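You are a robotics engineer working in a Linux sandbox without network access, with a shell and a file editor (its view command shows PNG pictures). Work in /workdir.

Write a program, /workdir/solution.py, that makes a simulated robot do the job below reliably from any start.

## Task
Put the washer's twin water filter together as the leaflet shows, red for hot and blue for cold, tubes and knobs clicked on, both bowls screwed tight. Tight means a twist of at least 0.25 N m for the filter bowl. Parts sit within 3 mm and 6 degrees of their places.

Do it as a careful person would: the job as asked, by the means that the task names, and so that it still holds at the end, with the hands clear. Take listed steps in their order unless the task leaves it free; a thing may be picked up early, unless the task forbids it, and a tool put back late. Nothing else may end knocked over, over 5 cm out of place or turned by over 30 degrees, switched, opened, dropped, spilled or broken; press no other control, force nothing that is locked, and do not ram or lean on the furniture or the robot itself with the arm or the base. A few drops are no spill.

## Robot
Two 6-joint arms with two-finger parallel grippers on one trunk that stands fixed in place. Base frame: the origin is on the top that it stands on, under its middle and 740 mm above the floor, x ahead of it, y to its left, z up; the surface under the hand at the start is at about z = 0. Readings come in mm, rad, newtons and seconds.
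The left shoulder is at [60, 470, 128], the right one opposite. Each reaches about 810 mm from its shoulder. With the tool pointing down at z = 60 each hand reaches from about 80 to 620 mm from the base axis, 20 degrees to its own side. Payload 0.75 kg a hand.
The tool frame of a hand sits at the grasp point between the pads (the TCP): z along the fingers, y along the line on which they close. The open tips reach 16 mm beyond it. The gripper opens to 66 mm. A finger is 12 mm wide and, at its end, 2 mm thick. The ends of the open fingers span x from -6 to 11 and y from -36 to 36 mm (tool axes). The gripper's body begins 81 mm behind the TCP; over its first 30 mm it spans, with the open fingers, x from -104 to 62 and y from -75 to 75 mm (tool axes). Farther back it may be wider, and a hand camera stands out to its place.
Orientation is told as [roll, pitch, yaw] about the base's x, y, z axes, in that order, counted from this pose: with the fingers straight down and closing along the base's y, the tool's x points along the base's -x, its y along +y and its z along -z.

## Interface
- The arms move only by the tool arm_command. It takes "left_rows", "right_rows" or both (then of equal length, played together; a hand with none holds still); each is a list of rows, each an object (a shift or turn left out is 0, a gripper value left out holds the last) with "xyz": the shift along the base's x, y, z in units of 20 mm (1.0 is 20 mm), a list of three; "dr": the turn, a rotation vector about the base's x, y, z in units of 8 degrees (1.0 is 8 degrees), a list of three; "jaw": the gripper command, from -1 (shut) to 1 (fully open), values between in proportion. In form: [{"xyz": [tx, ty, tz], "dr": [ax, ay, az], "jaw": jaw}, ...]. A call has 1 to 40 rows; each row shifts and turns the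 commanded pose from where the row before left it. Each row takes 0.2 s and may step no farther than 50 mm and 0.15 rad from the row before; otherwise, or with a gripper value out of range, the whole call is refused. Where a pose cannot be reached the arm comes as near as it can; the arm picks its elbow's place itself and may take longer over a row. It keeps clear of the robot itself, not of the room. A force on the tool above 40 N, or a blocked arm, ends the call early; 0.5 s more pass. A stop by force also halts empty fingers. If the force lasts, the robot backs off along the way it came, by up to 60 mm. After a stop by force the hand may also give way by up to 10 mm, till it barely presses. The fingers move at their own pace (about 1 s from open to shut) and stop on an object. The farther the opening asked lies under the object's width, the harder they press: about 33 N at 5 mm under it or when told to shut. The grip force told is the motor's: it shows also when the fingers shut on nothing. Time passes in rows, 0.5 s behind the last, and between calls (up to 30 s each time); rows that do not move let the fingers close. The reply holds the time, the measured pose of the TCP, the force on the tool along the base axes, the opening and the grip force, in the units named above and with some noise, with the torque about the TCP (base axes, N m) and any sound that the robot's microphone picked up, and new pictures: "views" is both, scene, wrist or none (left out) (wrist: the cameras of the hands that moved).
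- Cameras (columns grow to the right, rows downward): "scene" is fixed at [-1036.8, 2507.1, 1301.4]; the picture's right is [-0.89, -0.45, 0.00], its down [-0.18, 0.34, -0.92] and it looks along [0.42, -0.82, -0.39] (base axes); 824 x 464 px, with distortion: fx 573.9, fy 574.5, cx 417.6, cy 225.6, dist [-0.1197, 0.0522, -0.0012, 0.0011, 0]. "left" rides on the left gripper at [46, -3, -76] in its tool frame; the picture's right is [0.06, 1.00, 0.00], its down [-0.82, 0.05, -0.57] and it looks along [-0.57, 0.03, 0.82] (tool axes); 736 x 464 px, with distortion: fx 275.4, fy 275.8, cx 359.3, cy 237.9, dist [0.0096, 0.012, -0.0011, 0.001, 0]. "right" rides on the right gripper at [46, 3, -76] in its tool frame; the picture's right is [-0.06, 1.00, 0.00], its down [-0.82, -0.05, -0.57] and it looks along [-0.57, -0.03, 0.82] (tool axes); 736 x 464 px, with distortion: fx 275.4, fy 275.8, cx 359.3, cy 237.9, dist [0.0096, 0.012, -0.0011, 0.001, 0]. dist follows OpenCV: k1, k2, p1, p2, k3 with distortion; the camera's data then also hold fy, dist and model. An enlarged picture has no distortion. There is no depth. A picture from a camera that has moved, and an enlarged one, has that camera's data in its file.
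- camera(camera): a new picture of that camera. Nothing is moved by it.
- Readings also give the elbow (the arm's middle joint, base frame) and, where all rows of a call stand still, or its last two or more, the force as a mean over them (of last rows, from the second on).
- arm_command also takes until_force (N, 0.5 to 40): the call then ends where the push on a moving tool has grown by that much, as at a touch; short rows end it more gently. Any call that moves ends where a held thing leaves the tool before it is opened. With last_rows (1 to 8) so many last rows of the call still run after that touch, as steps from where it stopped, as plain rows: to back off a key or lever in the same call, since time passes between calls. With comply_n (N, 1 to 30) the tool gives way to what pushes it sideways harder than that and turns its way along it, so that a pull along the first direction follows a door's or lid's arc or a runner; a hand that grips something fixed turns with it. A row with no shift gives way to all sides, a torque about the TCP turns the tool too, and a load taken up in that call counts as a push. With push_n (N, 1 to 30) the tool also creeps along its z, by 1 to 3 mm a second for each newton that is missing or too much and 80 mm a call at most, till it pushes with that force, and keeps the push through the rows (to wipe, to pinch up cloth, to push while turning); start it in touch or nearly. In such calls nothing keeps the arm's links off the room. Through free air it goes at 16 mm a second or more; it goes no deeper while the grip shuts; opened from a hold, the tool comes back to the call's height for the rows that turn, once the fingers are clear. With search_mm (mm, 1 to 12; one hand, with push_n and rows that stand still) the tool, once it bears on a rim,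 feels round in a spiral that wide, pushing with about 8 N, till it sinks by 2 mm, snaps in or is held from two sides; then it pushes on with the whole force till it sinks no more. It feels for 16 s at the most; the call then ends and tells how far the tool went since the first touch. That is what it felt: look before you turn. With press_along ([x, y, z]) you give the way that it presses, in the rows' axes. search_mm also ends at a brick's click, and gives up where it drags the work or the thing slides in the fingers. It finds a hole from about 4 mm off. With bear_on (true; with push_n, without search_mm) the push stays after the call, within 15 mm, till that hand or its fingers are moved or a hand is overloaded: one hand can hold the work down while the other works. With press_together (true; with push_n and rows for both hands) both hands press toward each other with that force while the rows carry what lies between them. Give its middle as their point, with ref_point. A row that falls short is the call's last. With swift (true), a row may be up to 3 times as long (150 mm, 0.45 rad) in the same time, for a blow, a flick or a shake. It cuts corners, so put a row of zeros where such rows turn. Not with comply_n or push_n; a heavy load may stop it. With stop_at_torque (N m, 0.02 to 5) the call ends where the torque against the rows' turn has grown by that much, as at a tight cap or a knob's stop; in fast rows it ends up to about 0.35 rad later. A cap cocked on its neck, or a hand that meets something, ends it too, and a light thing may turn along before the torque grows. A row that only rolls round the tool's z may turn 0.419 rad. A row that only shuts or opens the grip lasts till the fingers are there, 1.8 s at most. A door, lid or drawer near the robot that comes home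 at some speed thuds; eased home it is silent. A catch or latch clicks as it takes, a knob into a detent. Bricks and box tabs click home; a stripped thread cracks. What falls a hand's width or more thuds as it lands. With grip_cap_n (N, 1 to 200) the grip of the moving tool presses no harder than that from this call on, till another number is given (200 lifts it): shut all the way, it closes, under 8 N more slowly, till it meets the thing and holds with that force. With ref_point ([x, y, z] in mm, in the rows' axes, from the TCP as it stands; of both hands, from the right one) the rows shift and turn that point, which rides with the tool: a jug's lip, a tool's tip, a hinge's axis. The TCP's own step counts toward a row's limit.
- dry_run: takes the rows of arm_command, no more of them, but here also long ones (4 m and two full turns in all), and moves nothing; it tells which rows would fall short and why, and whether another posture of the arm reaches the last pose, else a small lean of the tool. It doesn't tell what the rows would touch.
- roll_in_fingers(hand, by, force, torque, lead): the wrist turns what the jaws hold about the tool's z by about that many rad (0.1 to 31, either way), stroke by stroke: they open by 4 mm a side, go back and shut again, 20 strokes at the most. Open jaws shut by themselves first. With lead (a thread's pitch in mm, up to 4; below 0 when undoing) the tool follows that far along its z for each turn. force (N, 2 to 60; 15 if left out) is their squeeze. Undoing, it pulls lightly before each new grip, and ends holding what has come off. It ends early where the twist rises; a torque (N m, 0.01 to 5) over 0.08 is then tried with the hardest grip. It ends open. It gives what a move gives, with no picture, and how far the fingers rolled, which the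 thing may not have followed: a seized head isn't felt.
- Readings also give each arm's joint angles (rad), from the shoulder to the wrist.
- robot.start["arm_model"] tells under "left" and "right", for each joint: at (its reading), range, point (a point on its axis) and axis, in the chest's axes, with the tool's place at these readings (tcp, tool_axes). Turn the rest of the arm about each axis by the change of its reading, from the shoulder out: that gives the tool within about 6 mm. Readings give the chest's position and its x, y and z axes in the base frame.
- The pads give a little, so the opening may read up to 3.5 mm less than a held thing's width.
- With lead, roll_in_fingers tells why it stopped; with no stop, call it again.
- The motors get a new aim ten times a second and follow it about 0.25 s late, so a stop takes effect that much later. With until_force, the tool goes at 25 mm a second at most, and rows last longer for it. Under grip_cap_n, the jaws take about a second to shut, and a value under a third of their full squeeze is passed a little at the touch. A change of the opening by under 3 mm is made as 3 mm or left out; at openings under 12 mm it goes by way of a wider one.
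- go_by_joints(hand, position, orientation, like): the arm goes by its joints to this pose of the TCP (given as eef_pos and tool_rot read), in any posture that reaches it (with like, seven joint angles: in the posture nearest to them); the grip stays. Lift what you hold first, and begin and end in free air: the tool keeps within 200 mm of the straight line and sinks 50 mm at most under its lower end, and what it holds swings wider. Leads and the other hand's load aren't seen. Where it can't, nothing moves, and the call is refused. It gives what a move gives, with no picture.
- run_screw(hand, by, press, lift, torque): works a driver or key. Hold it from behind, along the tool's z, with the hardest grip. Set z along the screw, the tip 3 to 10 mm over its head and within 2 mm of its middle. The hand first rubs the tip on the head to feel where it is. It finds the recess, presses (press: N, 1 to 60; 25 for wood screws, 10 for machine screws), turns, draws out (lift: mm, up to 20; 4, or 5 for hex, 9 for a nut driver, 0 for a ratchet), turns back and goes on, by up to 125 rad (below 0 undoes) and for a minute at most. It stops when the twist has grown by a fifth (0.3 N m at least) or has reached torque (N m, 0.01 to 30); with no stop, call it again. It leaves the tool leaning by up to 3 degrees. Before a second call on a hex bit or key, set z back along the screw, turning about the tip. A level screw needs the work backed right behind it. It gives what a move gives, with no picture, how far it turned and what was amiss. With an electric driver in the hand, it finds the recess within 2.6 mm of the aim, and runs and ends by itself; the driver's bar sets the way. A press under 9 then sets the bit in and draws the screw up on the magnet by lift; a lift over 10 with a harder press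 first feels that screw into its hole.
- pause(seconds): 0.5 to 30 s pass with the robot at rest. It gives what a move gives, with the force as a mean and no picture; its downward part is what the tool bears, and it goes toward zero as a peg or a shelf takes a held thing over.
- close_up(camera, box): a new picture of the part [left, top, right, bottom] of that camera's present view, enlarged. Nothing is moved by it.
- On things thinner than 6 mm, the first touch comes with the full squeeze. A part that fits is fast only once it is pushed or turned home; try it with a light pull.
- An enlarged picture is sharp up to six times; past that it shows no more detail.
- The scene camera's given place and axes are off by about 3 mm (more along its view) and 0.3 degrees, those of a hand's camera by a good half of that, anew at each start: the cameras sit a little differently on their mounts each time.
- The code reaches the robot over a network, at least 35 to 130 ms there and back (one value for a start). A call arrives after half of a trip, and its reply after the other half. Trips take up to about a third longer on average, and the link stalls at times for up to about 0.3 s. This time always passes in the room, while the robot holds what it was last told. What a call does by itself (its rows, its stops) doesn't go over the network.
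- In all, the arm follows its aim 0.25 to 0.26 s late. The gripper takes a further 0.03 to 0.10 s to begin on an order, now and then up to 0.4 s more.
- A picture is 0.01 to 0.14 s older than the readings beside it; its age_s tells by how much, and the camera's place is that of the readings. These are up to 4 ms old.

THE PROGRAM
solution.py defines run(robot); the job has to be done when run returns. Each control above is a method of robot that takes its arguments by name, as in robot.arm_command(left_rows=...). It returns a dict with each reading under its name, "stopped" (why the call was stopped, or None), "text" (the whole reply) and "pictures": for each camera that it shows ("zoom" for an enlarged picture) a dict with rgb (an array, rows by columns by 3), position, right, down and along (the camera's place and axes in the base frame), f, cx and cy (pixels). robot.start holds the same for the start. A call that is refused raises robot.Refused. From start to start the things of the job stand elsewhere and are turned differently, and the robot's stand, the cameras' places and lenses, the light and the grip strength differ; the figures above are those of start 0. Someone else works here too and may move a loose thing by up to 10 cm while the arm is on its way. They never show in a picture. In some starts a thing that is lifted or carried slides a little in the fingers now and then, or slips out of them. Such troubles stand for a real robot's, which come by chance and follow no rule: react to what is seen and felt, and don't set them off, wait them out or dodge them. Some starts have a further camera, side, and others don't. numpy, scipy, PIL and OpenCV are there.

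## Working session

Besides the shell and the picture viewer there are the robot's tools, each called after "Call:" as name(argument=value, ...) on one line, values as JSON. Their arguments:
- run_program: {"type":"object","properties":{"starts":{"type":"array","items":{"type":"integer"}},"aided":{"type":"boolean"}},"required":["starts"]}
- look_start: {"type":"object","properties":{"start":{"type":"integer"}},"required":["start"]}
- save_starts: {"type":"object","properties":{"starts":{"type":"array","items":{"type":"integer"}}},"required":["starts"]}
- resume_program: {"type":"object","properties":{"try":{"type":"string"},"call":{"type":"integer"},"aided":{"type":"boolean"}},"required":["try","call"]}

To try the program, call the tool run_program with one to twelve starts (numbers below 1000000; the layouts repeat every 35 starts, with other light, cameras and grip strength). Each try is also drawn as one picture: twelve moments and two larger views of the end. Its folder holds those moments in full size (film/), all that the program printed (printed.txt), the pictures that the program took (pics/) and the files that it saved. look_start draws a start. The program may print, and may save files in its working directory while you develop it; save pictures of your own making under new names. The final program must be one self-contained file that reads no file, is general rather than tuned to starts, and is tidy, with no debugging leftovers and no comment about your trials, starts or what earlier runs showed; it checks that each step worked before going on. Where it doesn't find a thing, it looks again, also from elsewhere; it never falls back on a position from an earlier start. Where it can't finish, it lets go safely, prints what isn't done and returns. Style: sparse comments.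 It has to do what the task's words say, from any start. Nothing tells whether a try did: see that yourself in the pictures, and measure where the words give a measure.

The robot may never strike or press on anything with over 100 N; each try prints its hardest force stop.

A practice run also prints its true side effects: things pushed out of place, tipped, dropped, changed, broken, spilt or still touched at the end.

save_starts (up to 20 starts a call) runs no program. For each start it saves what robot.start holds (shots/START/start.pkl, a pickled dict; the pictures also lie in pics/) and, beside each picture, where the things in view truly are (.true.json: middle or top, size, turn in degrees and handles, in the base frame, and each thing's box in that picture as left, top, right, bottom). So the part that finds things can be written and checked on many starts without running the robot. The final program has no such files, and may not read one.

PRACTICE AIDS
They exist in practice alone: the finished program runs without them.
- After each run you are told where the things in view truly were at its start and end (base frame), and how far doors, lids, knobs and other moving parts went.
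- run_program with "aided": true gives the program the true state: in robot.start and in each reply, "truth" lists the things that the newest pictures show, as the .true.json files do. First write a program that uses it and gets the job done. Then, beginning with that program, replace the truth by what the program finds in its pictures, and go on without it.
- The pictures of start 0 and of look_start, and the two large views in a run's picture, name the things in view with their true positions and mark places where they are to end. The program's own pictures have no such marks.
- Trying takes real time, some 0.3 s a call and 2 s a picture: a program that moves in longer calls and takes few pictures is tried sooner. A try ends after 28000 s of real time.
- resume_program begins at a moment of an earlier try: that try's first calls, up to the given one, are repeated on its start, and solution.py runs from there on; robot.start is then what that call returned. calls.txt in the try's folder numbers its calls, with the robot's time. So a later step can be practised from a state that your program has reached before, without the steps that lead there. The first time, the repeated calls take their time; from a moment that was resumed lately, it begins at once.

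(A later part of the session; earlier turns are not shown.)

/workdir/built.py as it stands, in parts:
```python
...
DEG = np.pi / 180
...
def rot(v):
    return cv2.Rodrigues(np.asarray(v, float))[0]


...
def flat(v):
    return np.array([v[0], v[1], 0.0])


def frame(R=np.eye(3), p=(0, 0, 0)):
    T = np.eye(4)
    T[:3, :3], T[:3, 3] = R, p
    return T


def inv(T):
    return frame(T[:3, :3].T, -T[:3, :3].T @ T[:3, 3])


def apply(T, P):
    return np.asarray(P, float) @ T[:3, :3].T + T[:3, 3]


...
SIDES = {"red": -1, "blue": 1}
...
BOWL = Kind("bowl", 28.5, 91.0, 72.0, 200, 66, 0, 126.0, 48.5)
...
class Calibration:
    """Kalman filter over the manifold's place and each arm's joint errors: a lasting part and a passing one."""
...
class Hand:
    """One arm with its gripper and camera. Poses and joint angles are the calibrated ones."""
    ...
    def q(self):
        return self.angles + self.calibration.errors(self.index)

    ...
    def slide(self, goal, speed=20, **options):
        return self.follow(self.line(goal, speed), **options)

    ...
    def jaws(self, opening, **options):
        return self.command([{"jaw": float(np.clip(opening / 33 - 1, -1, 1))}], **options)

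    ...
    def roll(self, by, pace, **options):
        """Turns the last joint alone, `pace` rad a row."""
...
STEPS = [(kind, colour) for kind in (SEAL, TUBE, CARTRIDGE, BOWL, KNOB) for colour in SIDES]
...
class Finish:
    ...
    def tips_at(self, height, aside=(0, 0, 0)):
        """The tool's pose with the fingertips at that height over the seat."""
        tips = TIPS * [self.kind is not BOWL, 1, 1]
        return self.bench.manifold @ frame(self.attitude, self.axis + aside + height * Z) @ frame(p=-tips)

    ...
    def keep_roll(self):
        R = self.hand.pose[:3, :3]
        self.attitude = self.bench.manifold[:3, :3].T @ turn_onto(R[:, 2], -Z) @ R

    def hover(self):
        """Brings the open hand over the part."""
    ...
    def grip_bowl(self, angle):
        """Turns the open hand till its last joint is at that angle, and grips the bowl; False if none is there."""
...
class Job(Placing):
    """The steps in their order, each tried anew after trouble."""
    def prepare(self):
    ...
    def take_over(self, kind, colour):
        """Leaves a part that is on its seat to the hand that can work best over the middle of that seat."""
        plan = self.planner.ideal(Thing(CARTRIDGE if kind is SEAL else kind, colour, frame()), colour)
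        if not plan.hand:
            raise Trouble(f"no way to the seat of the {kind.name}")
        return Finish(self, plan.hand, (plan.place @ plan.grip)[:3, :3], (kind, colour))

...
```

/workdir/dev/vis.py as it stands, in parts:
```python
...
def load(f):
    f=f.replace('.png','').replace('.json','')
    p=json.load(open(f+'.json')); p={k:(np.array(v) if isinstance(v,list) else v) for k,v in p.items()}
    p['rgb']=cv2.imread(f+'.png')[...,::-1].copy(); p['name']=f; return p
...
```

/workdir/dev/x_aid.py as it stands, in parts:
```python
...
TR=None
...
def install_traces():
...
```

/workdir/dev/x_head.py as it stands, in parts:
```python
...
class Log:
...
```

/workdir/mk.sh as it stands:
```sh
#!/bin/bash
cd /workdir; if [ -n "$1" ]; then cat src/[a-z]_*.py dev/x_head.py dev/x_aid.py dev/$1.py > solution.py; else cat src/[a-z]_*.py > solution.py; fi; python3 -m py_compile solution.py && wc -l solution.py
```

```bash
cd /workdir; cmp solution.py backup/solution_049.py && echo "solution.py = tested build"; for d in runs/050_*; do echo "== $d: printed $(wc -c < $d/printed.txt) bytes; last: $(tail -1 $d/calls.txt); same code: $(cmp -s $d/solution.py solution.py && echo yes)"; done; for d in runs/049_*; do echo "== $d: last: $(tail -1 $d/calls.txt)"; done; cat dev/x_head.py dev/x_aid.py | head -120
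```

```text
solution.py = tested build
== runs/050_start1190: printed 0 bytes; last: 628 1081.4 s arm_command; same code: yes
== runs/050_start1194: printed 0 bytes; last: 614 973.2 s arm_command; same code: yes
== runs/050_start1198: printed 0 bytes; last: 663 1069.1 s arm_command; same code: yes
== runs/050_start1203: printed 0 bytes; last: 569 893.0 s arm_command; same code: yes
== runs/050_start1207: printed 0 bytes; last: 551 867.4 s arm_command; same code: yes
== runs/050_start1212: printed 0 bytes; last: 580 1017.6 s arm_command; same code: yes
== runs/050_start1216: printed 0 bytes; last: 554 906.0 s arm_command; same code: yes
== runs/050_start1221: printed 0 bytes; last: 556 929.7 s arm_command; same code: yes
== runs/049_start1131: last: 542 856.3 s arm_command
== runs/049_start1135: last: 622 1017.7 s arm_command
== runs/049_start1140: last: 615 1007.1 s arm_command
== runs/049_start1144: last: 523 843.9 s arm_command
== runs/049_start1149: last: 505 832.9 s arm_command
== runs/049_start1153: last: 643 1042.0 s arm_command
== runs/049_start1157: last: 559 870.2 s arm_command
== runs/049_start1161: last: 596 939.9 s arm_command


import pickle,sys
np.set_printoptions(precision=2,suppress=True,linewidth=220)
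class Log:
    def __init__(s,robot):
        s.r=robot; s.log=[]; s.start=robot.start; s.Refused=robot.Refused; s.truth={}; s.add('start',{},robot.start); s.last=robot.start
    def add(s,n,a,r):
        d={k:v for k,v in r.items() if k!='pictures'}
        d['pictures']={c:{k:v for k,v in p.items() if k!='rgb'} for c,p in r.get('pictures',{}).items()}
        s.log.append((n,a,d))
    def save(s): pickle.dump(s.log,open('log.pkl','wb'))
    def __getattr__(s,n):
        def f(**a):
            r=getattr(s.r,n)(**a); s.add(n,a,r)
            if 'left_eef_pos' in r: s.last=r
            return r
        return f
def upright(p,yaw=0,pitch=0): return frame(rot(Z*yaw*DEG)@rot(Y*pitch*DEG)@DOWN,p)
KINDS={'seal':SEAL,'tube':TUBE,'cartridge':CARTRIDGE,'bowl':BOWL,'knob':KNOB,'block':BLOCK}
def true_thing(t):
    k=KINDS.get(t['name'].split()[-1]); c=t['name'].split()[0]
    if k is None: return None
    R=rot(Z*t['yaw']*DEG)@rot(X*t['tilt']*DEG)
    return Thing(k,c if c in PAINTS else None,frame(R,np.array(t['centre'])-R[:,2]*k.length/2-Z*(.5 if k in(SEAL,KNOB) else 0)))
def all_truth(start):
    T={}
    for f in sorted(__import__('glob').glob(f'/workdir/shots/{start%35}/pics/*.true.json')):
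        for t in __import__('json').load(open(f))['things']: T[t['name'],tuple(t['centre'])]=t
    return list(T.values())
def aided_setup(b): pass
import builtins
TR=None
def P(*a):
    if TR: builtins.print(*a,file=TR,flush=True)
def no(h=None): return '#%d'%(len(RB.log)-1)
def extra(r): return [l for l in r['text'].split('\n') if l and not l.startswith(('left','right','chest','clock','truth','stops so'))]
def say(h,tag,r=None):
    r=r or RB.last; n=h.name
    P(tag,no(),'t%.0f'%r['clock'],'F',r[n+'_force'],'Tz',r[n+'_wrist_torque'][2],'w',r[n+'_grip_width'],r[n+'_grasp_force'],extra(r) or '')
def truth_of(name,near):
    ts=[t for t in RB.last.get('truth') or [] if t['name'].endswith(name)]
    return min(ts,key=lambda t:norm(np.array(t['centre'])-near)) if ts else None
def tru(name,near):
    t=truth_of(name,near); return '' if t is None else 'T%s/%d'%(np.array(t['centre'],int),t['tilt'])
def rel(name,near):
    """true centre relative to the true manifold"""
    t=truth_of(name,near); m=truth_of('manifold',near)
    if t is None or m is None: return ''
    return 'R%s/%d'%(apply(inv(frame(rot(Z*m['yaw']*DEG),flat(m['centre']))),t['centre']).round(1),t['tilt'])
def trace(cls,name,after=None,before=None):
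    f=getattr(cls,name); static=isinstance(cls.__dict__.get(name),staticmethod)
    def g(s,*a,**k):
        if before: before(s,*a)
        try: r=f(*a,**k) if static else f(s,*a,**k)
        except Trouble as e:
            if not getattr(e,'told',0): e.told=1; P('!!',name,no(),e); STAT.append('!'+str(e)[:70]+no())
            raise
        except Exception as e:
            if not getattr(e,'told',0): e.told=1; P('!!CRASH',name,no(),__import__('traceback').format_exc()); STAT.append('!CRASH '+str(e)[:70]+no())
            raise
        if after: after(s,r,*a)
        return r
    setattr(cls,name,g)
STAT=[]; FIT={}; LOG=[]; LASTLOOK=['']
def _insp(s,r):
    if r[1]>3: STAT.append('high%.0f'%min(r[1],99))
    k,c=s.step; near=apply(s.bench.manifold,seat_of(k,c)[:3,3]+Z*k.length/2); x=rel(k.name,near)
    P(' inspect',no(),k.name,'%.2f/%d'%(FIT['thing'].support,FIT['thing'].seen),'high %.1f'%r[1],x)
def _mark(t): return lambda s,*a:(P(' '+t,no()),STAT.append('+'+t))
def _hunt(w,r,views,kind,*a): P(' hunt',no(),kind.name,len(views),[('%.2f'%s,t.centre.round(),int(angle(t.axis,Z)/DEG),tru(kind.name,t.centre)) for s,t in r])
def _upd(w,r,views,held,*a):
    P(' update',no(),len(views),' '.join('%s%s:%.2f'%(l[0][0],l[2][:2],l[4]) for l in LOG if l[0] in('confirm','intube','extra') and l[4]==l[4]),'missing',[k.name for k,c in w.missing(held)]); LOG.clear()
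def _roll(h,r,by,*a):
    if by>0: P('  roll',no(),'%.2f q6 %.2f Tz %.2f F'%(by,h.q[5],h.torque[2]),h.force,'z %.1f'%h.pose[2,3],(r['stopped'] or '')[:40],[l for l in extra(r) if 'heard' in l] or '')
def _take(h,r,*a):
    if 'heard' in r['text']: P('  SOUND',no(),[l for l in extra(r) if 'heard' in l])
def install_traces():
    trace(Bench,'sight',lambda b,r,v,th:th in b.loose and P(' sight',no(),th,'%.2f/%d'%(FIT['thing'].support,FIT['thing'].seen),th.centre,tru(th.kind.name,th.centre)))
    trace(Hand,'sight_load',lambda h,r,shot,*a:None if a else P(' load',no(),'%.2f/%d'%(FIT['thing'].support,FIT['thing'].seen),h.load.centre,h.load.axis,'w',h.opening))
    trace(Handling,'foot',lambda s,r,h,seat:P('  foot',no(),r,'l %.2f m %.2f/%d'%(FIT['lock'].support,FIT['m'].support,FIT['m'].seen),apply(inv(s.bench.manifold)@h.pose,h.load.centre).round(1),rel(h.load.kind.name,apply(h.pose,h.load.centre))))
    trace(Hand,'press',lambda h,r,*a:(say(h,'  press %s z%.1f'%(a[0],h.pose[2,3]),r),a[0]==8 and STAT.append('+search')))
    trace(Hand,'roll',_roll); trace(Hand,'take',_take); trace(Hand,'follow'); trace(Hand,'line'); trace(Bench,'travel')
    trace(World,'confirm',lambda w,r,views,t:LOG.append(('confirm',0,t.kind.name,0,r)))
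    trace(World,'update',_upd); trace(World,'hunt',_hunt); trace(Finish,'inspect',_insp); trace(Finish,'check')
    for n in('take_up','push_home','unscrew'): trace(Finish,n,before=_mark(n))
    trace(Handling,'steer',lambda s,r,h,seat,*a:h.load.kind is SEAL and P('  steer',no(),a[0],((h.pose@h.load.pose)[:3,3]-flat(apply(s.bench.manifold,seat[:3,3]))).round(1),'F',h.force))
    trace(Handling,'push_clear',before=_mark('push_clear')); trace(Job,'take_over',before=_mark('take_over')); trace(Job,'fetch'); trace(Handling,'let_go',lambda s,r,h,*a:r.kind is SEAL and (P('  letgo',no(),LASTLOOK[0]),s.bench.look(h),P('  after',LASTLOOK[0])))
    trace(Bench,'look',lambda b,r,h:LASTLOOK.__setitem__(0,rel('seal',h.pose[:3,3])))
    trace(Job,'prepare'); trace(Handling,'lower'); trace(Planner,'carry'); trace(Hand,'command')
    trace(Handling,'pick',before=lambda s,h,th,g:P('PICK',no(),th,h.name,th.centre.round(),'tilt %.0f'%(angle(th.axis,Z)/DEG),'grip %.0f'%(angle(g[:3,2],-Z)/DEG)))
    trace(Handling,'set_down',before=lambda s,h,p:P('SET',no(),p[:3,3].round(),'%.1f'%p[2,2]))
    trace(Job,'attempt',before=lambda s,k,c:(P('==',k.name,c,no(),'t%.0f'%RB.last['clock']),checkpoint(s.bench),STAT.append(k.name[0])))
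    trace(Job,'recover',before=lambda s:P('RECOVER',no()))
RESUME=None
def run(robot):
    global RB,TR
    rb=RB=Log(robot); TR=open('trace.txt','w'); install_traces()
    if RESUME:
        s0=pickle.load(open('/workdir/shots/1/start.pkl','rb')); rb.start=dict(robot.start); rb.start['pictures']=s0['pictures']
        L=pickle.load(open(RESUME.rsplit('/',1)[0]+'/log.pkl','rb'))[0][2]; rb.start.setdefault('arm_model',L['arm_model']); rb.start['chest position']=L['chest position']
    job=Job(rb); b=job.bench
    if RESUME: restore(b,RESUME)
    try: go(job)
    except Trouble as e: print('TROUBLE',e)
    except Exception: P(__import__('traceback').format_exc()); print(__import__('traceback').format_exc()[-400:])
    finally:
        checkpoint(b); rb.save(); pickle.dump(REC,open('rec.pkl','wb')); print('fitted',len(b.fitted),'%dMB'%(__import__('resource').getrusage(0).ru_maxrss/1e3),' '.join(STAT))

REC=[]
def _wrap_shots():
    os_=Hand.shoot
    def shoot(h):
        s=os_(h); L=RB.log; s.rec=dict(hand=h.name,call=len(L)-1,k=sum(h.name in r['pictures'] for _,_,r in L[bool(RESUME):])-1,args=(h.tone*h.gain,h.mount,h.opening),angles=h.angles,camera=h.camera,tool=h.pose,manifold=h.calibration.manifold(),truth=RB.last.get('truth'),fits=[],load=None if h.load is None else (h.load.kind.name,h.load.colour,h.load.pose)); REC.append(s.rec); return s
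    Hand.shoot=shoot
    for name in('lock','align'):
        def mk(f,name=name):
            def g(s,outline_of,pose,prior,*a,**k):
                top=not getattr(s,'busy',0); s.busy=1
                r=f(s,outline_of,pose,prior,*a,**k)
```

```bash
cd /workdir; cat > dev/e20.py <<'E'
def run(robot):
    global RB,TR
    rb=RB=Log(robot); TR=open('trace.txt','w'); install_traces()
    s0=pickle.load(open('/workdir/shots/0/start.pkl','rb')); rb.start=dict(robot.start); rb.start['pictures']=s0['pictures']
    rb.start.setdefault('arm_model',s0['arm_model']); rb.start['chest position']=s0['chest position']
    job=Job(rb); b=job.bench
    for h in b.hands: h.mount=Hand(type('R',(),dict(start=s0)),h.name,h.index,Calibration()).mount
    b.fitted=list(STEPS); job.prepare()
    seen={}
    for _,_,r in rb.log:
        T=r.get('truth') or []
        m=[t for t in T if t['name'].endswith('manifold')]
        for t in T:
            if m and t['name'].split()[-1] in ('seal','knob'):
                p=apply(inv(frame(rot(Z*m[0]['yaw']*DEG),flat(m[0]['centre']))),t['centre'])
                seen.setdefault((t['name'],p[0]>0),(p.round(1).tolist(),t['tilt']))
    print('before the twist:',[(k[0],v) for k,v in sorted(seen.items())])
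    for c in SIDES:
        f=job.take_over(BOWL,c); f.hover(); h=f.hand; h.slide(f.tips_at(118),8); ok=f.grip_bowl(h.q[5]); h.jaws(0,grip_cap_n=200); q0=h.q[5]; o=[]
        for k in range(14):
            h.roll(0.04,0.06); o.append('%.2f:%.2f'%(h.q[5]-q0,h.torque[2]))
            if h.torque[2]>0.6: break
        print(c,h.name,ok,'rad:Nm',*o); h.jaws(66); f.keep_roll(); f.hover()
E
./mk.sh e20
```

```text
2360 solution.py
```

Call:
resume_program(try="050_start1221", call=556, aided=true)

```text
start 1221: the program ran to its end; ended at 1059 s after 70 calls; force stops 1, the hardest at 43 N; side effects: none; picture: runs/051_start1221/film.png
truly, at the start (base frame, mm): filter manifold middle [118.0, 115.0, 31.0], turned 90.0 degrees; bowl seal middle [331.0, 158.0, 5.0], turned -60.0 degrees; red cartridge middle [305.0, -106.0, 34.0], turned -1.0 degrees; bowl seal middle [169.0, -116.0, 5.0], turned 162.0 degrees; blue cartridge middle [83.0, 326.0, 34.0], turned 11.0 degrees; strainer tube middle [304.0, 442.0, 42.0], turned -73.0 degrees; filter bowl middle [258.0, 323.0, 28.0], turned 31.0 degrees; red valve knob middle [356.0, 312.0, 11.0], turned 100.0 degrees; strainer tube middle [361.0, -208.0, 42.0], turned -57.0 degrees; filter bowl middle [313.0, 5.0, 28.0], turned -121.0 degrees; blue valve knob middle [348.0, -335.0, 11.0], turned 172.0 degrees; holder block middle [361.0, -208.0, 11.0], turned -57.0 degrees; leaflet middle [594.0, 191.0, 133.0], turned -91.0 degrees; holder block middle [304.0, 442.0, 11.0], turned -73.0 degrees
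truly, at the end (base frame, mm): filter manifold middle [118.0, 115.0, 31.0], turned 90.0 degrees; bowl seal middle [119.0, 172.0, 44.0], turned -157.0 degrees; red cartridge middle [118.0, 57.0, 75.0], turned 50.0 degrees; bowl seal middle [118.0, 58.0, 44.0], turned -130.0 degrees; blue cartridge middle [119.0, 173.0, 74.0], turned -41.0 degrees; strainer tube middle [118.0, 173.0, 82.0], turned 155.0 degrees; filter bowl middle [118.0, 173.0, 94.0], turned -123.0 degrees; red valve knob middle [118.0, -13.0, 57.0], turned -157.0 degrees; strainer tube middle [118.0, 57.0, 82.0], turned 28.0 degrees; filter bowl middle [118.0, 57.0, 94.0], turned 147.0 degrees; blue valve knob middle [118.0, 243.0, 57.0], turned 178.0 degrees; holder block middle [305.0, 442.0, 11.0], turned -73.0 degrees; holder block middle [361.0, -208.0, 11.0], turned -57.0 degrees
before the twist: [('blue valve knob', ([128.0, 0.0, 57.0], 0)), ('bowl seal', ([-57.0, 0.0, 44.0], 0)), ('bowl seal', ([57.0, -1.0, 44.0], 0)), ('red valve knob', ([-128.0, 0.0, 57.0], 0))]
red left True rad:Nm 0.00:0.34 0.01:0.74
blue left True rad:Nm 0.00:0.33 0.01:0.65
```

Call:
resume_program(try="050_start1216", call=554, aided=true)

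```text
start 1216: the program ran to its end; ended at 1033 s after 74 calls; force stops 0; side effects: none; picture: runs/052_start1216/film.png
truly, at the start (base frame, mm): filter manifold middle [265.0, 2.0, 31.0], turned -72.0 degrees; bowl seal middle [81.0, 316.0, 5.0], turned -127.0 degrees; red cartridge middle [410.0, -327.0, 34.0], turned 137.0 degrees; bowl seal middle [317.0, -433.0, 5.0], turned -88.0 degrees; blue cartridge middle [314.0, 288.0, 34.0], turned 125.0 degrees; strainer tube middle [238.0, 237.0, 42.0], turned -90.0 degrees; filter bowl middle [477.0, 259.0, 28.0], turned 152.0 degrees; red valve knob middle [18.0, 130.0, 11.0], turned -15.0 degrees; strainer tube middle [292.0, -270.0, 42.0], turned -108.0 degrees; filter bowl middle [55.0, -190.0, 28.0], turned 24.0 degrees; blue valve knob middle [205.0, -276.0, 11.0], turned 141.0 degrees; leaflet middle [504.0, -58.0, 133.0], turned -87.0 degrees; holder block middle [238.0, 237.0, 11.0], turned -90.0 degrees; holder block middle [292.0, -270.0, 11.0], turned -108.0 degrees
truly, at the end (base frame, mm): filter manifold middle [264.0, 2.0, 31.0], turned -72.0 degrees; bowl seal middle [247.0, 57.0, 44.0], turned 12.0 degrees; red cartridge middle [246.0, 58.0, 74.0], turned 158.0 degrees; bowl seal middle [284.0, -54.0, 44.0], turned -17.0 degrees; blue cartridge middle [283.0, -53.0, 74.0], turned -113.0 degrees; strainer tube middle [246.0, 57.0, 82.0], turned -76.0 degrees; filter bowl middle [246.0, 57.0, 94.0], turned 67.0 degrees; red valve knob middle [224.0, 123.0, 57.0], turned -132.0 degrees; strainer tube middle [283.0, -53.0, 82.0], turned -78.0 degrees; filter bowl middle [283.0, -53.0, 94.0], turned 100.0 degrees; blue valve knob middle [305.0, -120.0, 57.0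], turned -136.0 degrees; leaflet middle [504.0, -58.0, 133.0], turned -87.0 degrees; holder block middle [290.0, -267.0, 11.0], turned -109.0 degrees; holder block middle [236.0, 238.0, 11.0], turned -90.0 degrees
before the twist: [('blue valve knob', ([128.7, 1.3, 57.0], 0)), ('bowl seal', ([-57.6, 0.8, 44.0], 0)), ('bowl seal', ([59.4, 1.7, 44.0], 0)), ('red valve knob', ([-127.4, -0.7, 57.0], 0))]
red left True rad:Nm 0.00:0.35 0.02:0.63
blue right True rad:Nm 0.00:0.30 0.01:0.55 0.03:0.79
```

Call:
resume_program(try="050_start1212", call=580, aided=true)

```text
start 1212: the program ran to its end; ended at 1146 s after 70 calls; force stops 0; side effects: none; picture: runs/053_start1212/film.png
truly, at the start (base frame, mm): filter manifold middle [223.0, 165.0, 31.0], turned 3.0 degrees; bowl seal middle [161.0, 351.0, 5.0], turned -176.0 degrees; red cartridge middle [423.0, -441.0, 34.0], turned -20.0 degrees; bowl seal middle [51.0, -299.0, 5.0], turned 4.0 degrees; blue cartridge middle [515.0, 149.0, 34.0], turned 174.0 degrees; strainer tube middle [348.0, 311.0, 42.0], turned -64.0 degrees; filter bowl middle [404.0, -113.0, 28.0], turned -105.0 degrees; red valve knob middle [464.0, 329.0, 11.0], turned 146.0 degrees; strainer tube middle [482.0, -328.0, 42.0], turned -77.0 degrees; filter bowl middle [299.0, -330.0, 28.0], turned 175.0 degrees; holder block middle [482.0, -328.0, 11.0], turned -77.0 degrees; holder block middle [348.0, 311.0, 11.0], turned -64.0 degrees; leaflet middle [650.0, -109.0, 133.0], turned -86.0 degrees
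truly, at the end (base frame, mm): filter manifold middle [223.0, 166.0, 31.0], turned 3.0 degrees; bowl seal middle [281.0, 170.0, 44.0], turned 40.0 degrees; red cartridge middle [164.0, 163.0, 74.0], turned 172.0 degrees; bowl seal middle [165.0, 163.0, 44.0], turned 87.0 degrees; blue cartridge middle [281.0, 169.0, 74.0], turned 17.0 degrees; strainer tube middle [281.0, 168.0, 82.0], turned 137.0 degrees; filter bowl middle [281.0, 168.0, 94.0], turned -114.0 degrees; red valve knob middle [95.0, 160.0, 57.0], turned 179.0 degrees; strainer tube middle [165.0, 163.0, 82.0], turned 24.0 degrees; filter bowl middle [165.0, 163.0, 94.0], turned 166.0 degrees; blue valve knob middle [350.0, 172.0, 57.0], turned 176.0 degrees; holder block middle [347.0, 311.0, 11.0], turned -64.0 degrees; holder block middle [482.0, -328.0, 11.0], turned -77.0 degrees
before the twist: [('blue valve knob', ([127.1, -0.7, 57.0], 0)), ('bowl seal', ([-58.1, 0.0, 44.0], 0)), ('bowl seal', ([58.1, 1.0, 44.0], 0)), ('red valve knob', ([-128.1, 0.7, 57.0], 0))]
red left True rad:Nm 0.00:0.35 0.01:0.60 0.05:0.61
blue left True rad:Nm -0.00:0.33 0.01:0.65
```

Call:
resume_program(try="050_start1207", call=551, aided=true)

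```text
start 1207: the program ran to its end; ended at 994 s after 74 calls; force stops 0; side effects: none; picture: runs/054_start1207/film.png
truly, at the start (base frame, mm): filter manifold middle [255.0, 53.0, 31.0], turned -87.0 degrees; bowl seal middle [126.0, 197.0, 5.0], turned -58.0 degrees; red cartridge middle [266.0, -357.0, 34.0], turned 143.0 degrees; bowl seal middle [473.0, -205.0, 5.0], turned -77.0 degrees; blue cartridge middle [421.0, 318.0, 34.0], turned 108.0 degrees; strainer tube middle [329.0, 381.0, 42.0], turned -94.0 degrees; filter bowl middle [444.0, 172.0, 28.0], turned 20.0 degrees; red valve knob middle [542.0, 431.0, 11.0], turned 28.0 degrees; strainer tube middle [294.0, -244.0, 42.0], turned -106.0 degrees; filter bowl middle [432.0, 11.0, 28.0], turned -32.0 degrees; blue valve knob middle [372.0, -166.0, 11.0], turned -42.0 degrees; holder block middle [294.0, -244.0, 11.0], turned -106.0 degrees; leaflet middle [635.0, 82.0, 133.0], turned -88.0 degrees; holder block middle [329.0, 381.0, 11.0], turned -94.0 degrees
truly, at the end (base frame, mm): filter manifold middle [254.0, 49.0, 31.0], turned -88.0 degrees; bowl seal middle [251.0, 106.0, 44.0], turned -22.0 degrees; red cartridge middle [251.0, 108.0, 74.0], turned 106.0 degrees; bowl seal middle [255.0, -8.0, 44.0], turned -64.0 degrees; blue cartridge middle [256.0, -8.0, 74.0], turned 155.0 degrees; strainer tube middle [252.0, 107.0, 82.0], turned -132.0 degrees; filter bowl middle [252.0, 107.0, 94.0], turned -154.0 degrees; red valve knob middle [249.0, 177.0, 57.0], turned -57.0 degrees; strainer tube middle [256.0, -9.0, 82.0], turned -81.0 degrees; filter bowl middle [256.0, -9.0, 94.0], turned 175.0 degrees; blue valve knob middle [259.0, -79.0, 57.0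], turned 6.0 degrees; holder block middle [293.0, -245.0, 11.0], turned -106.0 degrees; holder block middle [331.0, 380.0, 11.0], turned -94.0 degrees; leaflet middle [635.0, 82.0, 133.0], turned -88.0 degrees
before the twist: [('blue valve knob', ([128.1, 0.5, 57.0], 0)), ('bowl seal', ([-57.1, -1.0, 44.0], 0)), ('bowl seal', ([57.0, -1.0, 44.0], 0)), ('red valve knob', ([-128.1, -0.5, 57.0], 0))]
red left True rad:Nm 0.01:0.30 0.03:0.47 0.08:0.44 0.10:0.50 0.12:0.75
blue right True rad:Nm 0.00:0.27 0.00:0.71
```

Call:
resume_program(try="050_start1203", call=569, aided=true)

```text
start 1203: the program ran to its end; ended at 1032 s after 83 calls; force stops 1, the hardest at 44 N; side effects: none; picture: runs/055_start1203/film.png
truly, at the start (base frame, mm): filter manifold middle [255.0, -20.0, 31.0], turned -90.0 degrees; red cartridge middle [364.0, -59.0, 34.0], turned 83.0 degrees; bowl seal middle [290.0, -287.0, 5.0], turned 7.0 degrees; blue cartridge middle [248.0, 267.0, 34.0], turned -42.0 degrees; strainer tube middle [364.0, 344.0, 42.0], turned -98.0 degrees; filter bowl middle [23.0, 167.0, 28.0], turned 32.0 degrees; red valve knob middle [133.0, 196.0, 11.0], turned 77.0 degrees; strainer tube middle [215.0, -386.0, 42.0], turned -108.0 degrees; filter bowl middle [376.0, 100.0, 28.0], turned -156.0 degrees; blue valve knob middle [439.0, -303.0, 11.0], turned 149.0 degrees; leaflet middle [545.0, 86.0, 133.0], turned -91.0 degrees; holder block middle [364.0, 344.0, 11.0], turned -98.0 degrees; holder block middle [215.0, -386.0, 11.0], turned -108.0 degrees
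truly, at the end (base frame, mm): filter manifold middle [254.0, -19.0, 31.0], turned -90.0 degrees; bowl seal middle [255.0, 40.0, 44.0], turned 171.0 degrees; red cartridge middle [254.0, 40.0, 74.0], turned 95.0 degrees; bowl seal middle [255.0, -76.0, 44.0], turned 0.0 degrees; blue cartridge middle [255.0, -76.0, 74.0], turned 80.0 degrees; strainer tube middle [254.0, 39.0, 82.0], turned -124.0 degrees; filter bowl middle [255.0, -77.0, 94.0], turned -65.0 degrees; red valve knob middle [254.0, 109.0, 57.0], turned 62.0 degrees; strainer tube middle [255.0, -77.0, 82.0], turned -88.0 degrees; filter bowl middle [254.0, 39.0, 94.0], turned 117.0 degrees; blue valve knob middle [255.0, -147.0, 57.0], turned -175.0 degrees; holder block middle [364.0, 341.0, 11.0], turned -99.0 degrees; leaflet middle [545.0, 86.0, 133.0], turned -91.0 degrees; holder block middle [216.0, -385.0, 11.0], turned -108.0 degrees
before the twist: [('blue valve knob', ([128.0, 1.0, 57.0], 0)), ('bowl seal', ([-59.0, 1.0, 44.0], 0)), ('bowl seal', ([57.0, 1.0, 44.0], 0)), ('red valve knob', ([-128.0, 0.0, 57.0], 0))]
red left True rad:Nm -0.00:0.42 0.00:0.66
blue right True rad:Nm -0.00:0.32 0.03:0.44 0.06:0.53 0.08:0.71
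```

Call:
resume_program(try="050_start1198", call=663, aided=true)

```text
start 1198: the program ran to its end; ended at 1211 s after 88 calls; force stops 0; side effects: none; picture: runs/056_start1198/film.png
truly, at the start (base frame, mm): filter manifold middle [305.0, -20.0, 31.0], turned -90.0 degrees; bowl seal middle [439.0, 35.0, 5.0], turned -172.0 degrees; red cartridge middle [343.0, -292.0, 34.0], turned 13.0 degrees; bowl seal middle [166.0, -107.0, 5.0], turned -96.0 degrees; blue cartridge middle [182.0, 84.0, 34.0], turned 151.0 degrees; strainer tube middle [314.0, 346.0, 42.0], turned -121.0 degrees; filter bowl middle [443.0, -132.0, 28.0], turned 24.0 degrees; red valve knob middle [387.0, 241.0, 11.0], turned 24.0 degrees; strainer tube middle [260.0, -308.0, 42.0], turned -87.0 degrees; filter bowl middle [307.0, -413.0, 28.0], turned -30.0 degrees; blue valve knob middle [421.0, -297.0, 11.0], turned 164.0 degrees; holder block middle [260.0, -308.0, 11.0], turned -87.0 degrees; leaflet middle [634.0, 49.0, 133.0], turned -89.0 degrees; holder block middle [314.0, 346.0, 11.0], turned -121.0 degrees
truly, at the end (base frame, mm): filter manifold middle [301.0, -18.0, 31.0], turned -90.0 degrees; bowl seal middle [299.0, 40.0, 44.0], turned -75.0 degrees; red cartridge middle [301.0, 40.0, 74.0], turned -98.0 degrees; bowl seal middle [301.0, -77.0, 44.0], turned 17.0 degrees; blue cartridge middle [301.0, -76.0, 74.0], turned 162.0 degrees; strainer tube middle [300.0, 40.0, 82.0], turned -157.0 degrees; filter bowl middle [300.0, 40.0, 94.0], turned -107.0 degrees; red valve knob middle [300.0, 110.0, 57.0], turned -35.0 degrees; strainer tube middle [301.0, -76.0, 82.0], turned -72.0 degrees; filter bowl middle [301.0, -76.0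, 94.0], turned -102.0 degrees; blue valve knob middle [301.0, -146.0, 57.0], turned -143.0 degrees; holder block middle [261.0, -308.0, 11.0], turned -87.0 degrees; holder block middle [316.0, 345.0, 11.0], turned -121.0 degrees; leaflet middle [634.0, 49.0, 133.0], turned -89.0 degrees
before the twist: [('blue valve knob', ([128.0, 0.0, 57.0], 0)), ('bowl seal', ([-58.0, -2.0, 44.0], 0)), ('bowl seal', ([59.0, 0.0, 44.0], 180)), ('red valve knob', ([-128.0, -1.0, 57.0], 0))]
red left True rad:Nm 0.00:0.40 0.01:0.62
blue right True rad:Nm -0.00:0.33 -0.00:0.67
```

Call:
resume_program(try="050_start1194", call=614, aided=true)

```text
start 1194: the program ran to its end; ended at 1107 s after 77 calls; force stops 0; side effects: none; picture: runs/057_start1194/film.png
truly, at the start (base frame, mm): filter manifold middle [305.0, 30.0, 31.0], turned -90.0 degrees; bowl seal middle [439.0, 166.0, 5.0], turned 120.0 degrees; red cartridge middle [95.0, -229.0, 34.0], turned -111.0 degrees; bowl seal middle [193.0, -219.0, 5.0], turned 91.0 degrees; blue cartridge middle [281.0, 387.0, 34.0], turned 42.0 degrees; strainer tube middle [404.0, 403.0, 42.0], turned -116.0 degrees; filter bowl middle [440.0, 37.0, 28.0], turned -64.0 degrees; red valve knob middle [161.0, 4.0, 11.0], turned 175.0 degrees; strainer tube middle [322.0, -241.0, 42.0], turned -104.0 degrees; filter bowl middle [444.0, -134.0, 28.0], turned -111.0 degrees; blue valve knob middle [400.0, -218.0, 11.0], turned -88.0 degrees; holder block middle [322.0, -241.0, 11.0], turned -104.0 degrees; leaflet middle [618.0, 94.0, 133.0], turned -93.0 degrees; holder block middle [404.0, 403.0, 11.0], turned -116.0 degrees
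truly, at the end (base frame, mm): filter manifold middle [304.0, 29.0, 31.0], turned -90.0 degrees; bowl seal middle [305.0, 88.0, 44.0], turned 83.0 degrees; red cartridge middle [304.0, 88.0, 74.0], turned -63.0 degrees; bowl seal middle [303.0, -28.0, 44.0], turned 84.0 degrees; blue cartridge middle [304.0, -29.0, 74.0], turned -1.0 degrees; strainer tube middle [304.0, 87.0, 82.0], turned -154.0 degrees; filter bowl middle [304.0, 87.0, 94.0], turned -141.0 degrees; red valve knob middle [304.0, 157.0, 57.0], turned 164.0 degrees; strainer tube middle [303.0, -29.0, 82.0], turned -89.0 degrees; filter bowl middle [303.0, -29.0, 94.0], turned -172.0 degrees; blue valve knob middle [303.0, -99.0, 57.0], turned -27.0 degrees; holder block middle [322.0, -240.0, 11.0], turned -104.0 degrees; holder block middle [405.0, 403.0, 11.0], turned -116.0 degrees; leaflet middle [618.0, 94.0, 133.0], turned -93.0 degrees
before the twist: [('blue valve knob', ([128.0, -1.0, 57.0], 0)), ('bowl seal', ([-59.0, 1.0, 44.0], 0)), ('bowl seal', ([57.0, -1.0, 44.0], 0)), ('red valve knob', ([-128.0, 0.0, 57.0], 0))]
red left True rad:Nm 0.00:0.31 0.00:0.74
blue right True rad:Nm 0.00:0.42 0.00:0.69
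```

Call:
resume_program(try="050_start1190", call=628, aided=true)

```text
start 1190: the program ran to its end; ended at 1228 s after 86 calls; force stops 0; side effects: none; picture: runs/058_start1190/film.png
truly, at the start (base frame, mm): filter manifold middle [274.0, 28.0, 31.0], turned -91.0 degrees; bowl seal middle [191.0, 464.0, 5.0], turned 85.0 degrees; red cartridge middle [371.0, -301.0, 34.0], turned -92.0 degrees; bowl seal middle [401.0, -18.0, 5.0], turned 168.0 degrees; blue cartridge middle [337.0, 324.0, 34.0], turned -54.0 degrees; strainer tube middle [302.0, 412.0, 42.0], turned -87.0 degrees; filter bowl middle [412.0, 160.0, 28.0], turned -103.0 degrees; strainer tube middle [273.0, -198.0, 42.0], turned -65.0 degrees; filter bowl middle [435.0, -103.0, 28.0], turned -87.0 degrees; holder block middle [273.0, -198.0, 11.0], turned -65.0 degrees; leaflet middle [604.0, -14.0, 133.0], turned -88.0 degrees; holder block middle [302.0, 412.0, 11.0], turned -87.0 degrees
truly, at the end (base frame, mm): filter manifold middle [273.0, 28.0, 31.0], turned -91.0 degrees; bowl seal middle [273.0, 85.0, 44.0], turned 53.0 degrees; red cartridge middle [272.0, 86.0, 74.0], turned -45.0 degrees; bowl seal middle [271.0, -30.0, 44.0], turned -46.0 degrees; blue cartridge middle [271.0, -31.0, 74.0], turned 41.0 degrees; strainer tube middle [273.0, 86.0, 82.0], turned -133.0 degrees; filter bowl middle [273.0, 86.0, 94.0], turned -88.0 degrees; red valve knob middle [274.0, 156.0, 57.0], turned 73.0 degrees; strainer tube middle [272.0, -30.0, 82.0], turned -58.0 degrees; filter bowl middle [272.0, -30.0, 94.0], turned 148.0 degrees; blue valve knob middle [271.0, -100.0, 57.0], turned 105.0 degrees; holder block middle [273.0, -200.0, 11.0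], turned -64.0 degrees; holder block middle [303.0, 412.0, 11.0], turned -87.0 degrees; leaflet middle [604.0, -14.0, 133.0], turned -88.0 degrees
before the twist: [('blue valve knob', ([128.0, 0.2, 57.0], 0)), ('bowl seal', ([-57.0, -1.0, 44.0], 0)), ('bowl seal', ([58.0, -1.0, 44.0], 0)), ('red valve knob', ([-128.0, -1.2, 57.0], 0))]
red left True rad:Nm 0.00:0.29 0.00:0.68
blue right True rad:Nm 0.00:0.32 0.00:0.70
```

Call:
resume_program(try="049_start1161", call=596, aided=true)

```text
start 1161: the program ran to its end; ended at 1071 s after 76 calls; force stops 0; side effects: none; picture: runs/059_start1161/film.png
truly, at the start (base frame, mm): filter manifold middle [283.0, -42.0, 31.0], turned 75.0 degrees; bowl seal middle [287.0, 189.0, 5.0], turned -132.0 degrees; red cartridge middle [431.0, -400.0, 34.0], turned 107.0 degrees; bowl seal middle [388.0, -283.0, 5.0], turned -31.0 degrees; blue cartridge middle [180.0, 344.0, 34.0], turned -144.0 degrees; strainer tube middle [405.0, 190.0, 42.0], turned -112.0 degrees; filter bowl middle [439.0, -92.0, 28.0], turned -165.0 degrees; red valve knob middle [478.0, 243.0, 11.0], turned -80.0 degrees; strainer tube middle [345.0, -403.0, 42.0], turned -60.0 degrees; filter bowl middle [278.0, -300.0, 28.0], turned 82.0 degrees; blue valve knob middle [305.0, -534.0, 11.0], turned 89.0 degrees; holder block middle [345.0, -403.0, 11.0], turned -60.0 degrees; holder block middle [405.0, 190.0, 11.0], turned -112.0 degrees; leaflet middle [617.0, -47.0, 133.0], turned -90.0 degrees
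truly, at the end (base frame, mm): filter manifold middle [283.0, -41.0, 31.0], turned 76.0 degrees; bowl seal middle [297.0, 16.0, 44.0], turned 158.0 degrees; red cartridge middle [268.0, -98.0, 74.0], turned -166.0 degrees; bowl seal middle [270.0, -97.0, 44.0], turned 56.0 degrees; blue cartridge middle [298.0, 15.0, 75.0], turned 124.0 degrees; strainer tube middle [298.0, 15.0, 82.0], turned 146.0 degrees; filter bowl middle [298.0, 15.0, 94.0], turned 152.0 degrees; red valve knob middle [251.0, -165.0, 57.0], turned 161.0 degrees; strainer tube middle [269.0, -98.0, 82.0], turned 44.0 degrees; filter bowl middle [269.0, -98.0, 94.0], turned -148.0 degrees; blue valve knob middle [315.0, 83.0, 57.0], turned 146.0 degrees; holder block middle [406.0, 189.0, 11.0], turned -112.0 degrees; holder block middle [345.0, -403.0, 11.0], turned -60.0 degrees; leaflet middle [617.0, -47.0, 133.0], turned -90.0 degrees
before the twist: [('blue valve knob', ([128.1, -1.1, 57.0], 0)), ('bowl seal', ([-57.5, -0.9, 44.0], 0)), ('bowl seal', ([58.7, 0.2, 44.0], 0)), ('red valve knob', ([-128.1, 1.1, 57.0], 0))]
red right True rad:Nm 0.00:0.36 0.01:0.60 0.05:0.60 0.11:0.45 0.15:0.49 0.16:0.74
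blue left True rad:Nm 0.00:0.29 0.03:0.44 0.07:0.34 0.08:0.65
```

Call:
resume_program(try="049_start1157", call=559, aided=true)

```text
start 1157: the program ran to its end; ended at 1003 s after 81 calls; force stops 0; side effects: none; picture: runs/060_start1157/film.png
truly, at the start (base frame, mm): filter manifold middle [262.0, 24.0, 31.0], turned -89.0 degrees; bowl seal middle [202.0, 300.0, 5.0], turned -136.0 degrees; red cartridge middle [420.0, -233.0, 34.0], turned 26.0 degrees; bowl seal middle [112.0, -207.0, 5.0], turned -96.0 degrees; blue cartridge middle [216.0, 399.0, 34.0], turned 131.0 degrees; strainer tube middle [353.0, 314.0, 42.0], turned -83.0 degrees; filter bowl middle [391.0, 61.0, 28.0], turned -174.0 degrees; red valve knob middle [98.0, -22.0, 11.0], turned 146.0 degrees; strainer tube middle [255.0, -405.0, 42.0], turned -99.0 degrees; filter bowl middle [445.0, -353.0, 28.0], turned 57.0 degrees; blue valve knob middle [252.0, -195.0, 11.0], turned -104.0 degrees; leaflet middle [588.0, 27.0, 133.0], turned -96.0 degrees; holder block middle [353.0, 314.0, 11.0], turned -83.0 degrees; holder block middle [255.0, -405.0, 11.0], turned -99.0 degrees
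truly, at the end (base frame, mm): filter manifold middle [262.0, 22.0, 31.0], turned -90.0 degrees; bowl seal middle [261.0, 79.0, 44.0], turned -116.0 degrees; red cartridge middle [261.0, 81.0, 74.0], turned 73.0 degrees; bowl seal middle [262.0, -35.0, 44.0], turned -139.0 degrees; blue cartridge middle [262.0, -36.0, 74.0], turned -152.0 degrees; strainer tube middle [261.0, 80.0, 82.0], turned -102.0 degrees; filter bowl middle [261.0, 80.0, 94.0], turned -46.0 degrees; red valve knob middle [260.0, 150.0, 57.0], turned 90.0 degrees; strainer tube middle [262.0, -36.0, 82.0], turned -54.0 degrees; filter bowl middle [262.0, -36.0, 94.0], turned 151.0 degrees; blue valve knob middle [263.0, -106.0, 57.0], turned -98.0 degrees; holder block middle [354.0, 314.0, 11.0], turned -83.0 degrees; leaflet middle [588.0, 27.0, 133.0], turned -96.0 degrees; holder block middle [256.0, -405.0, 11.0], turned -99.0 degrees
before the twist: [('blue valve knob', ([128.0, 1.0, 57.0], 0)), ('bowl seal', ([-57.0, -1.0, 44.0], 0)), ('bowl seal', ([57.0, 0.0, 44.0], 0)), ('red valve knob', ([-128.0, -2.0, 57.0], 0))]
red left True rad:Nm 0.00:0.32 0.01:0.66
blue right True rad:Nm 0.00:0.39 0.01:0.67
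```

```bash
cd /workdir; ./mk.sh; cmp solution.py backup/solution_049.py && cmp solution.py runs/050_start1198/solution.py && echo "solution.py = tested build"; grep -n "^SEAL\|^SEAL_" -A3 src/c_parts.py | head -30; python3 - <<'E'
import json,glob
for f in sorted(glob.glob('/workdir/shots/8/pics/*.true.json')):
    print([(t['centre'],t['tilt']) for t in json.load(open(f))['things'] if 'seal' in t['name']])
E
ls runs/050_start1198/pics | grep png | head -70 | tr '\n' ' '
```

```text
2198 solution.py
solution.py = tested build
7:SEAL = Kind("seal", 28.8, 9.0, 11.5, 20, 20, 15, 66.0, 40.5)
8-TUBE = Kind("tube", 8.0, 84.0, 50.0, 200, 26, 45, 56.5, 40.5)
9-CARTRIDGE = Kind("cartridge", 19.0, 68.0, 56.0, 15, 48, 15, 126.0, 40.5)
10-BOWL = Kind("bowl", 28.5, 91.0, 72.0, 200, 66, 0, 126.0, 48.5)
--
14:SEAL_WALL, BORE = 26.6, 8.9
15-
16-
17-def profile_of(kind, colour):
[([439.0, 35.0, 5.0], 0), ([166.0, -107.0, 5.0], 0)]
[([439.0, 35.0, 5.0], 0), ([166.0, -107.0, 5.0], 0)]
[([439.0, 35.0, 5.0], 0), ([166.0, -107.0, 5.0], 0)]
[([439.0, 35.0, 5.0], 0), ([166.0, -107.0, 5.0], 0)]
000_left.png 000_right.png 000_scene.png 000_side.png 005_left.png 009_right.png 013_left.png 016_left.png 018_left.png 021_left.png 023_left.png 026_left.png 028_left.png 032_right.png 035_right.png 037_right.png 041_right.png 043_right.png 046_right.png 048_right.png 053_left.png 055_left.png 057_left.png 069_left.png 072_left.png 074_left.png 077_left.png 083_left.png 095_left.png 102_left.png 108_right.png 110_right.png 113_right.png 119_right.png 129_right.png 132_right.png 134_right.png 137_right.png 139_right.png 142_right.png 144_right.png 151_right.png 154_right.png 160_right.png 164_right.png 166_right.png 176_right.png 178_right.png 180_right.png 182_right.png 187_right.png 195_right.png 202_right.png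 207_left.png 209_left.png 211_left.png 217_left.png 219_left.png 221_left.png 224_left.png 228_left.png 230_left.png 239_left.png 245_left.png 250_left.png 257_left.png 263_right.png 265_right.png 271_right.png 273_right.png 
```

```bash
cd /workdir/runs; python3 - <<'E'
import cv2, glob, numpy as np
fs=sorted(glob.glob('050_start1198/pics/*.png'), key=lambda f:int(f.split('/')[-1].split('_')[0]))
sel=fs[10:58]
ims=[]
for f in sel:
    im=cv2.resize(cv2.imread(f),(245,155)); cv2.putText(im,f.split('/')[-1][:-4],(3,14),0,0.45,(0,255,255),1); ims.append(im)
cv2.imwrite('/workdir/dev/seal1198.png', np.vstack([np.hstack(ims[i:i+6]) for i in range(0,48,6)]))
E
```

```text
(no output)
```

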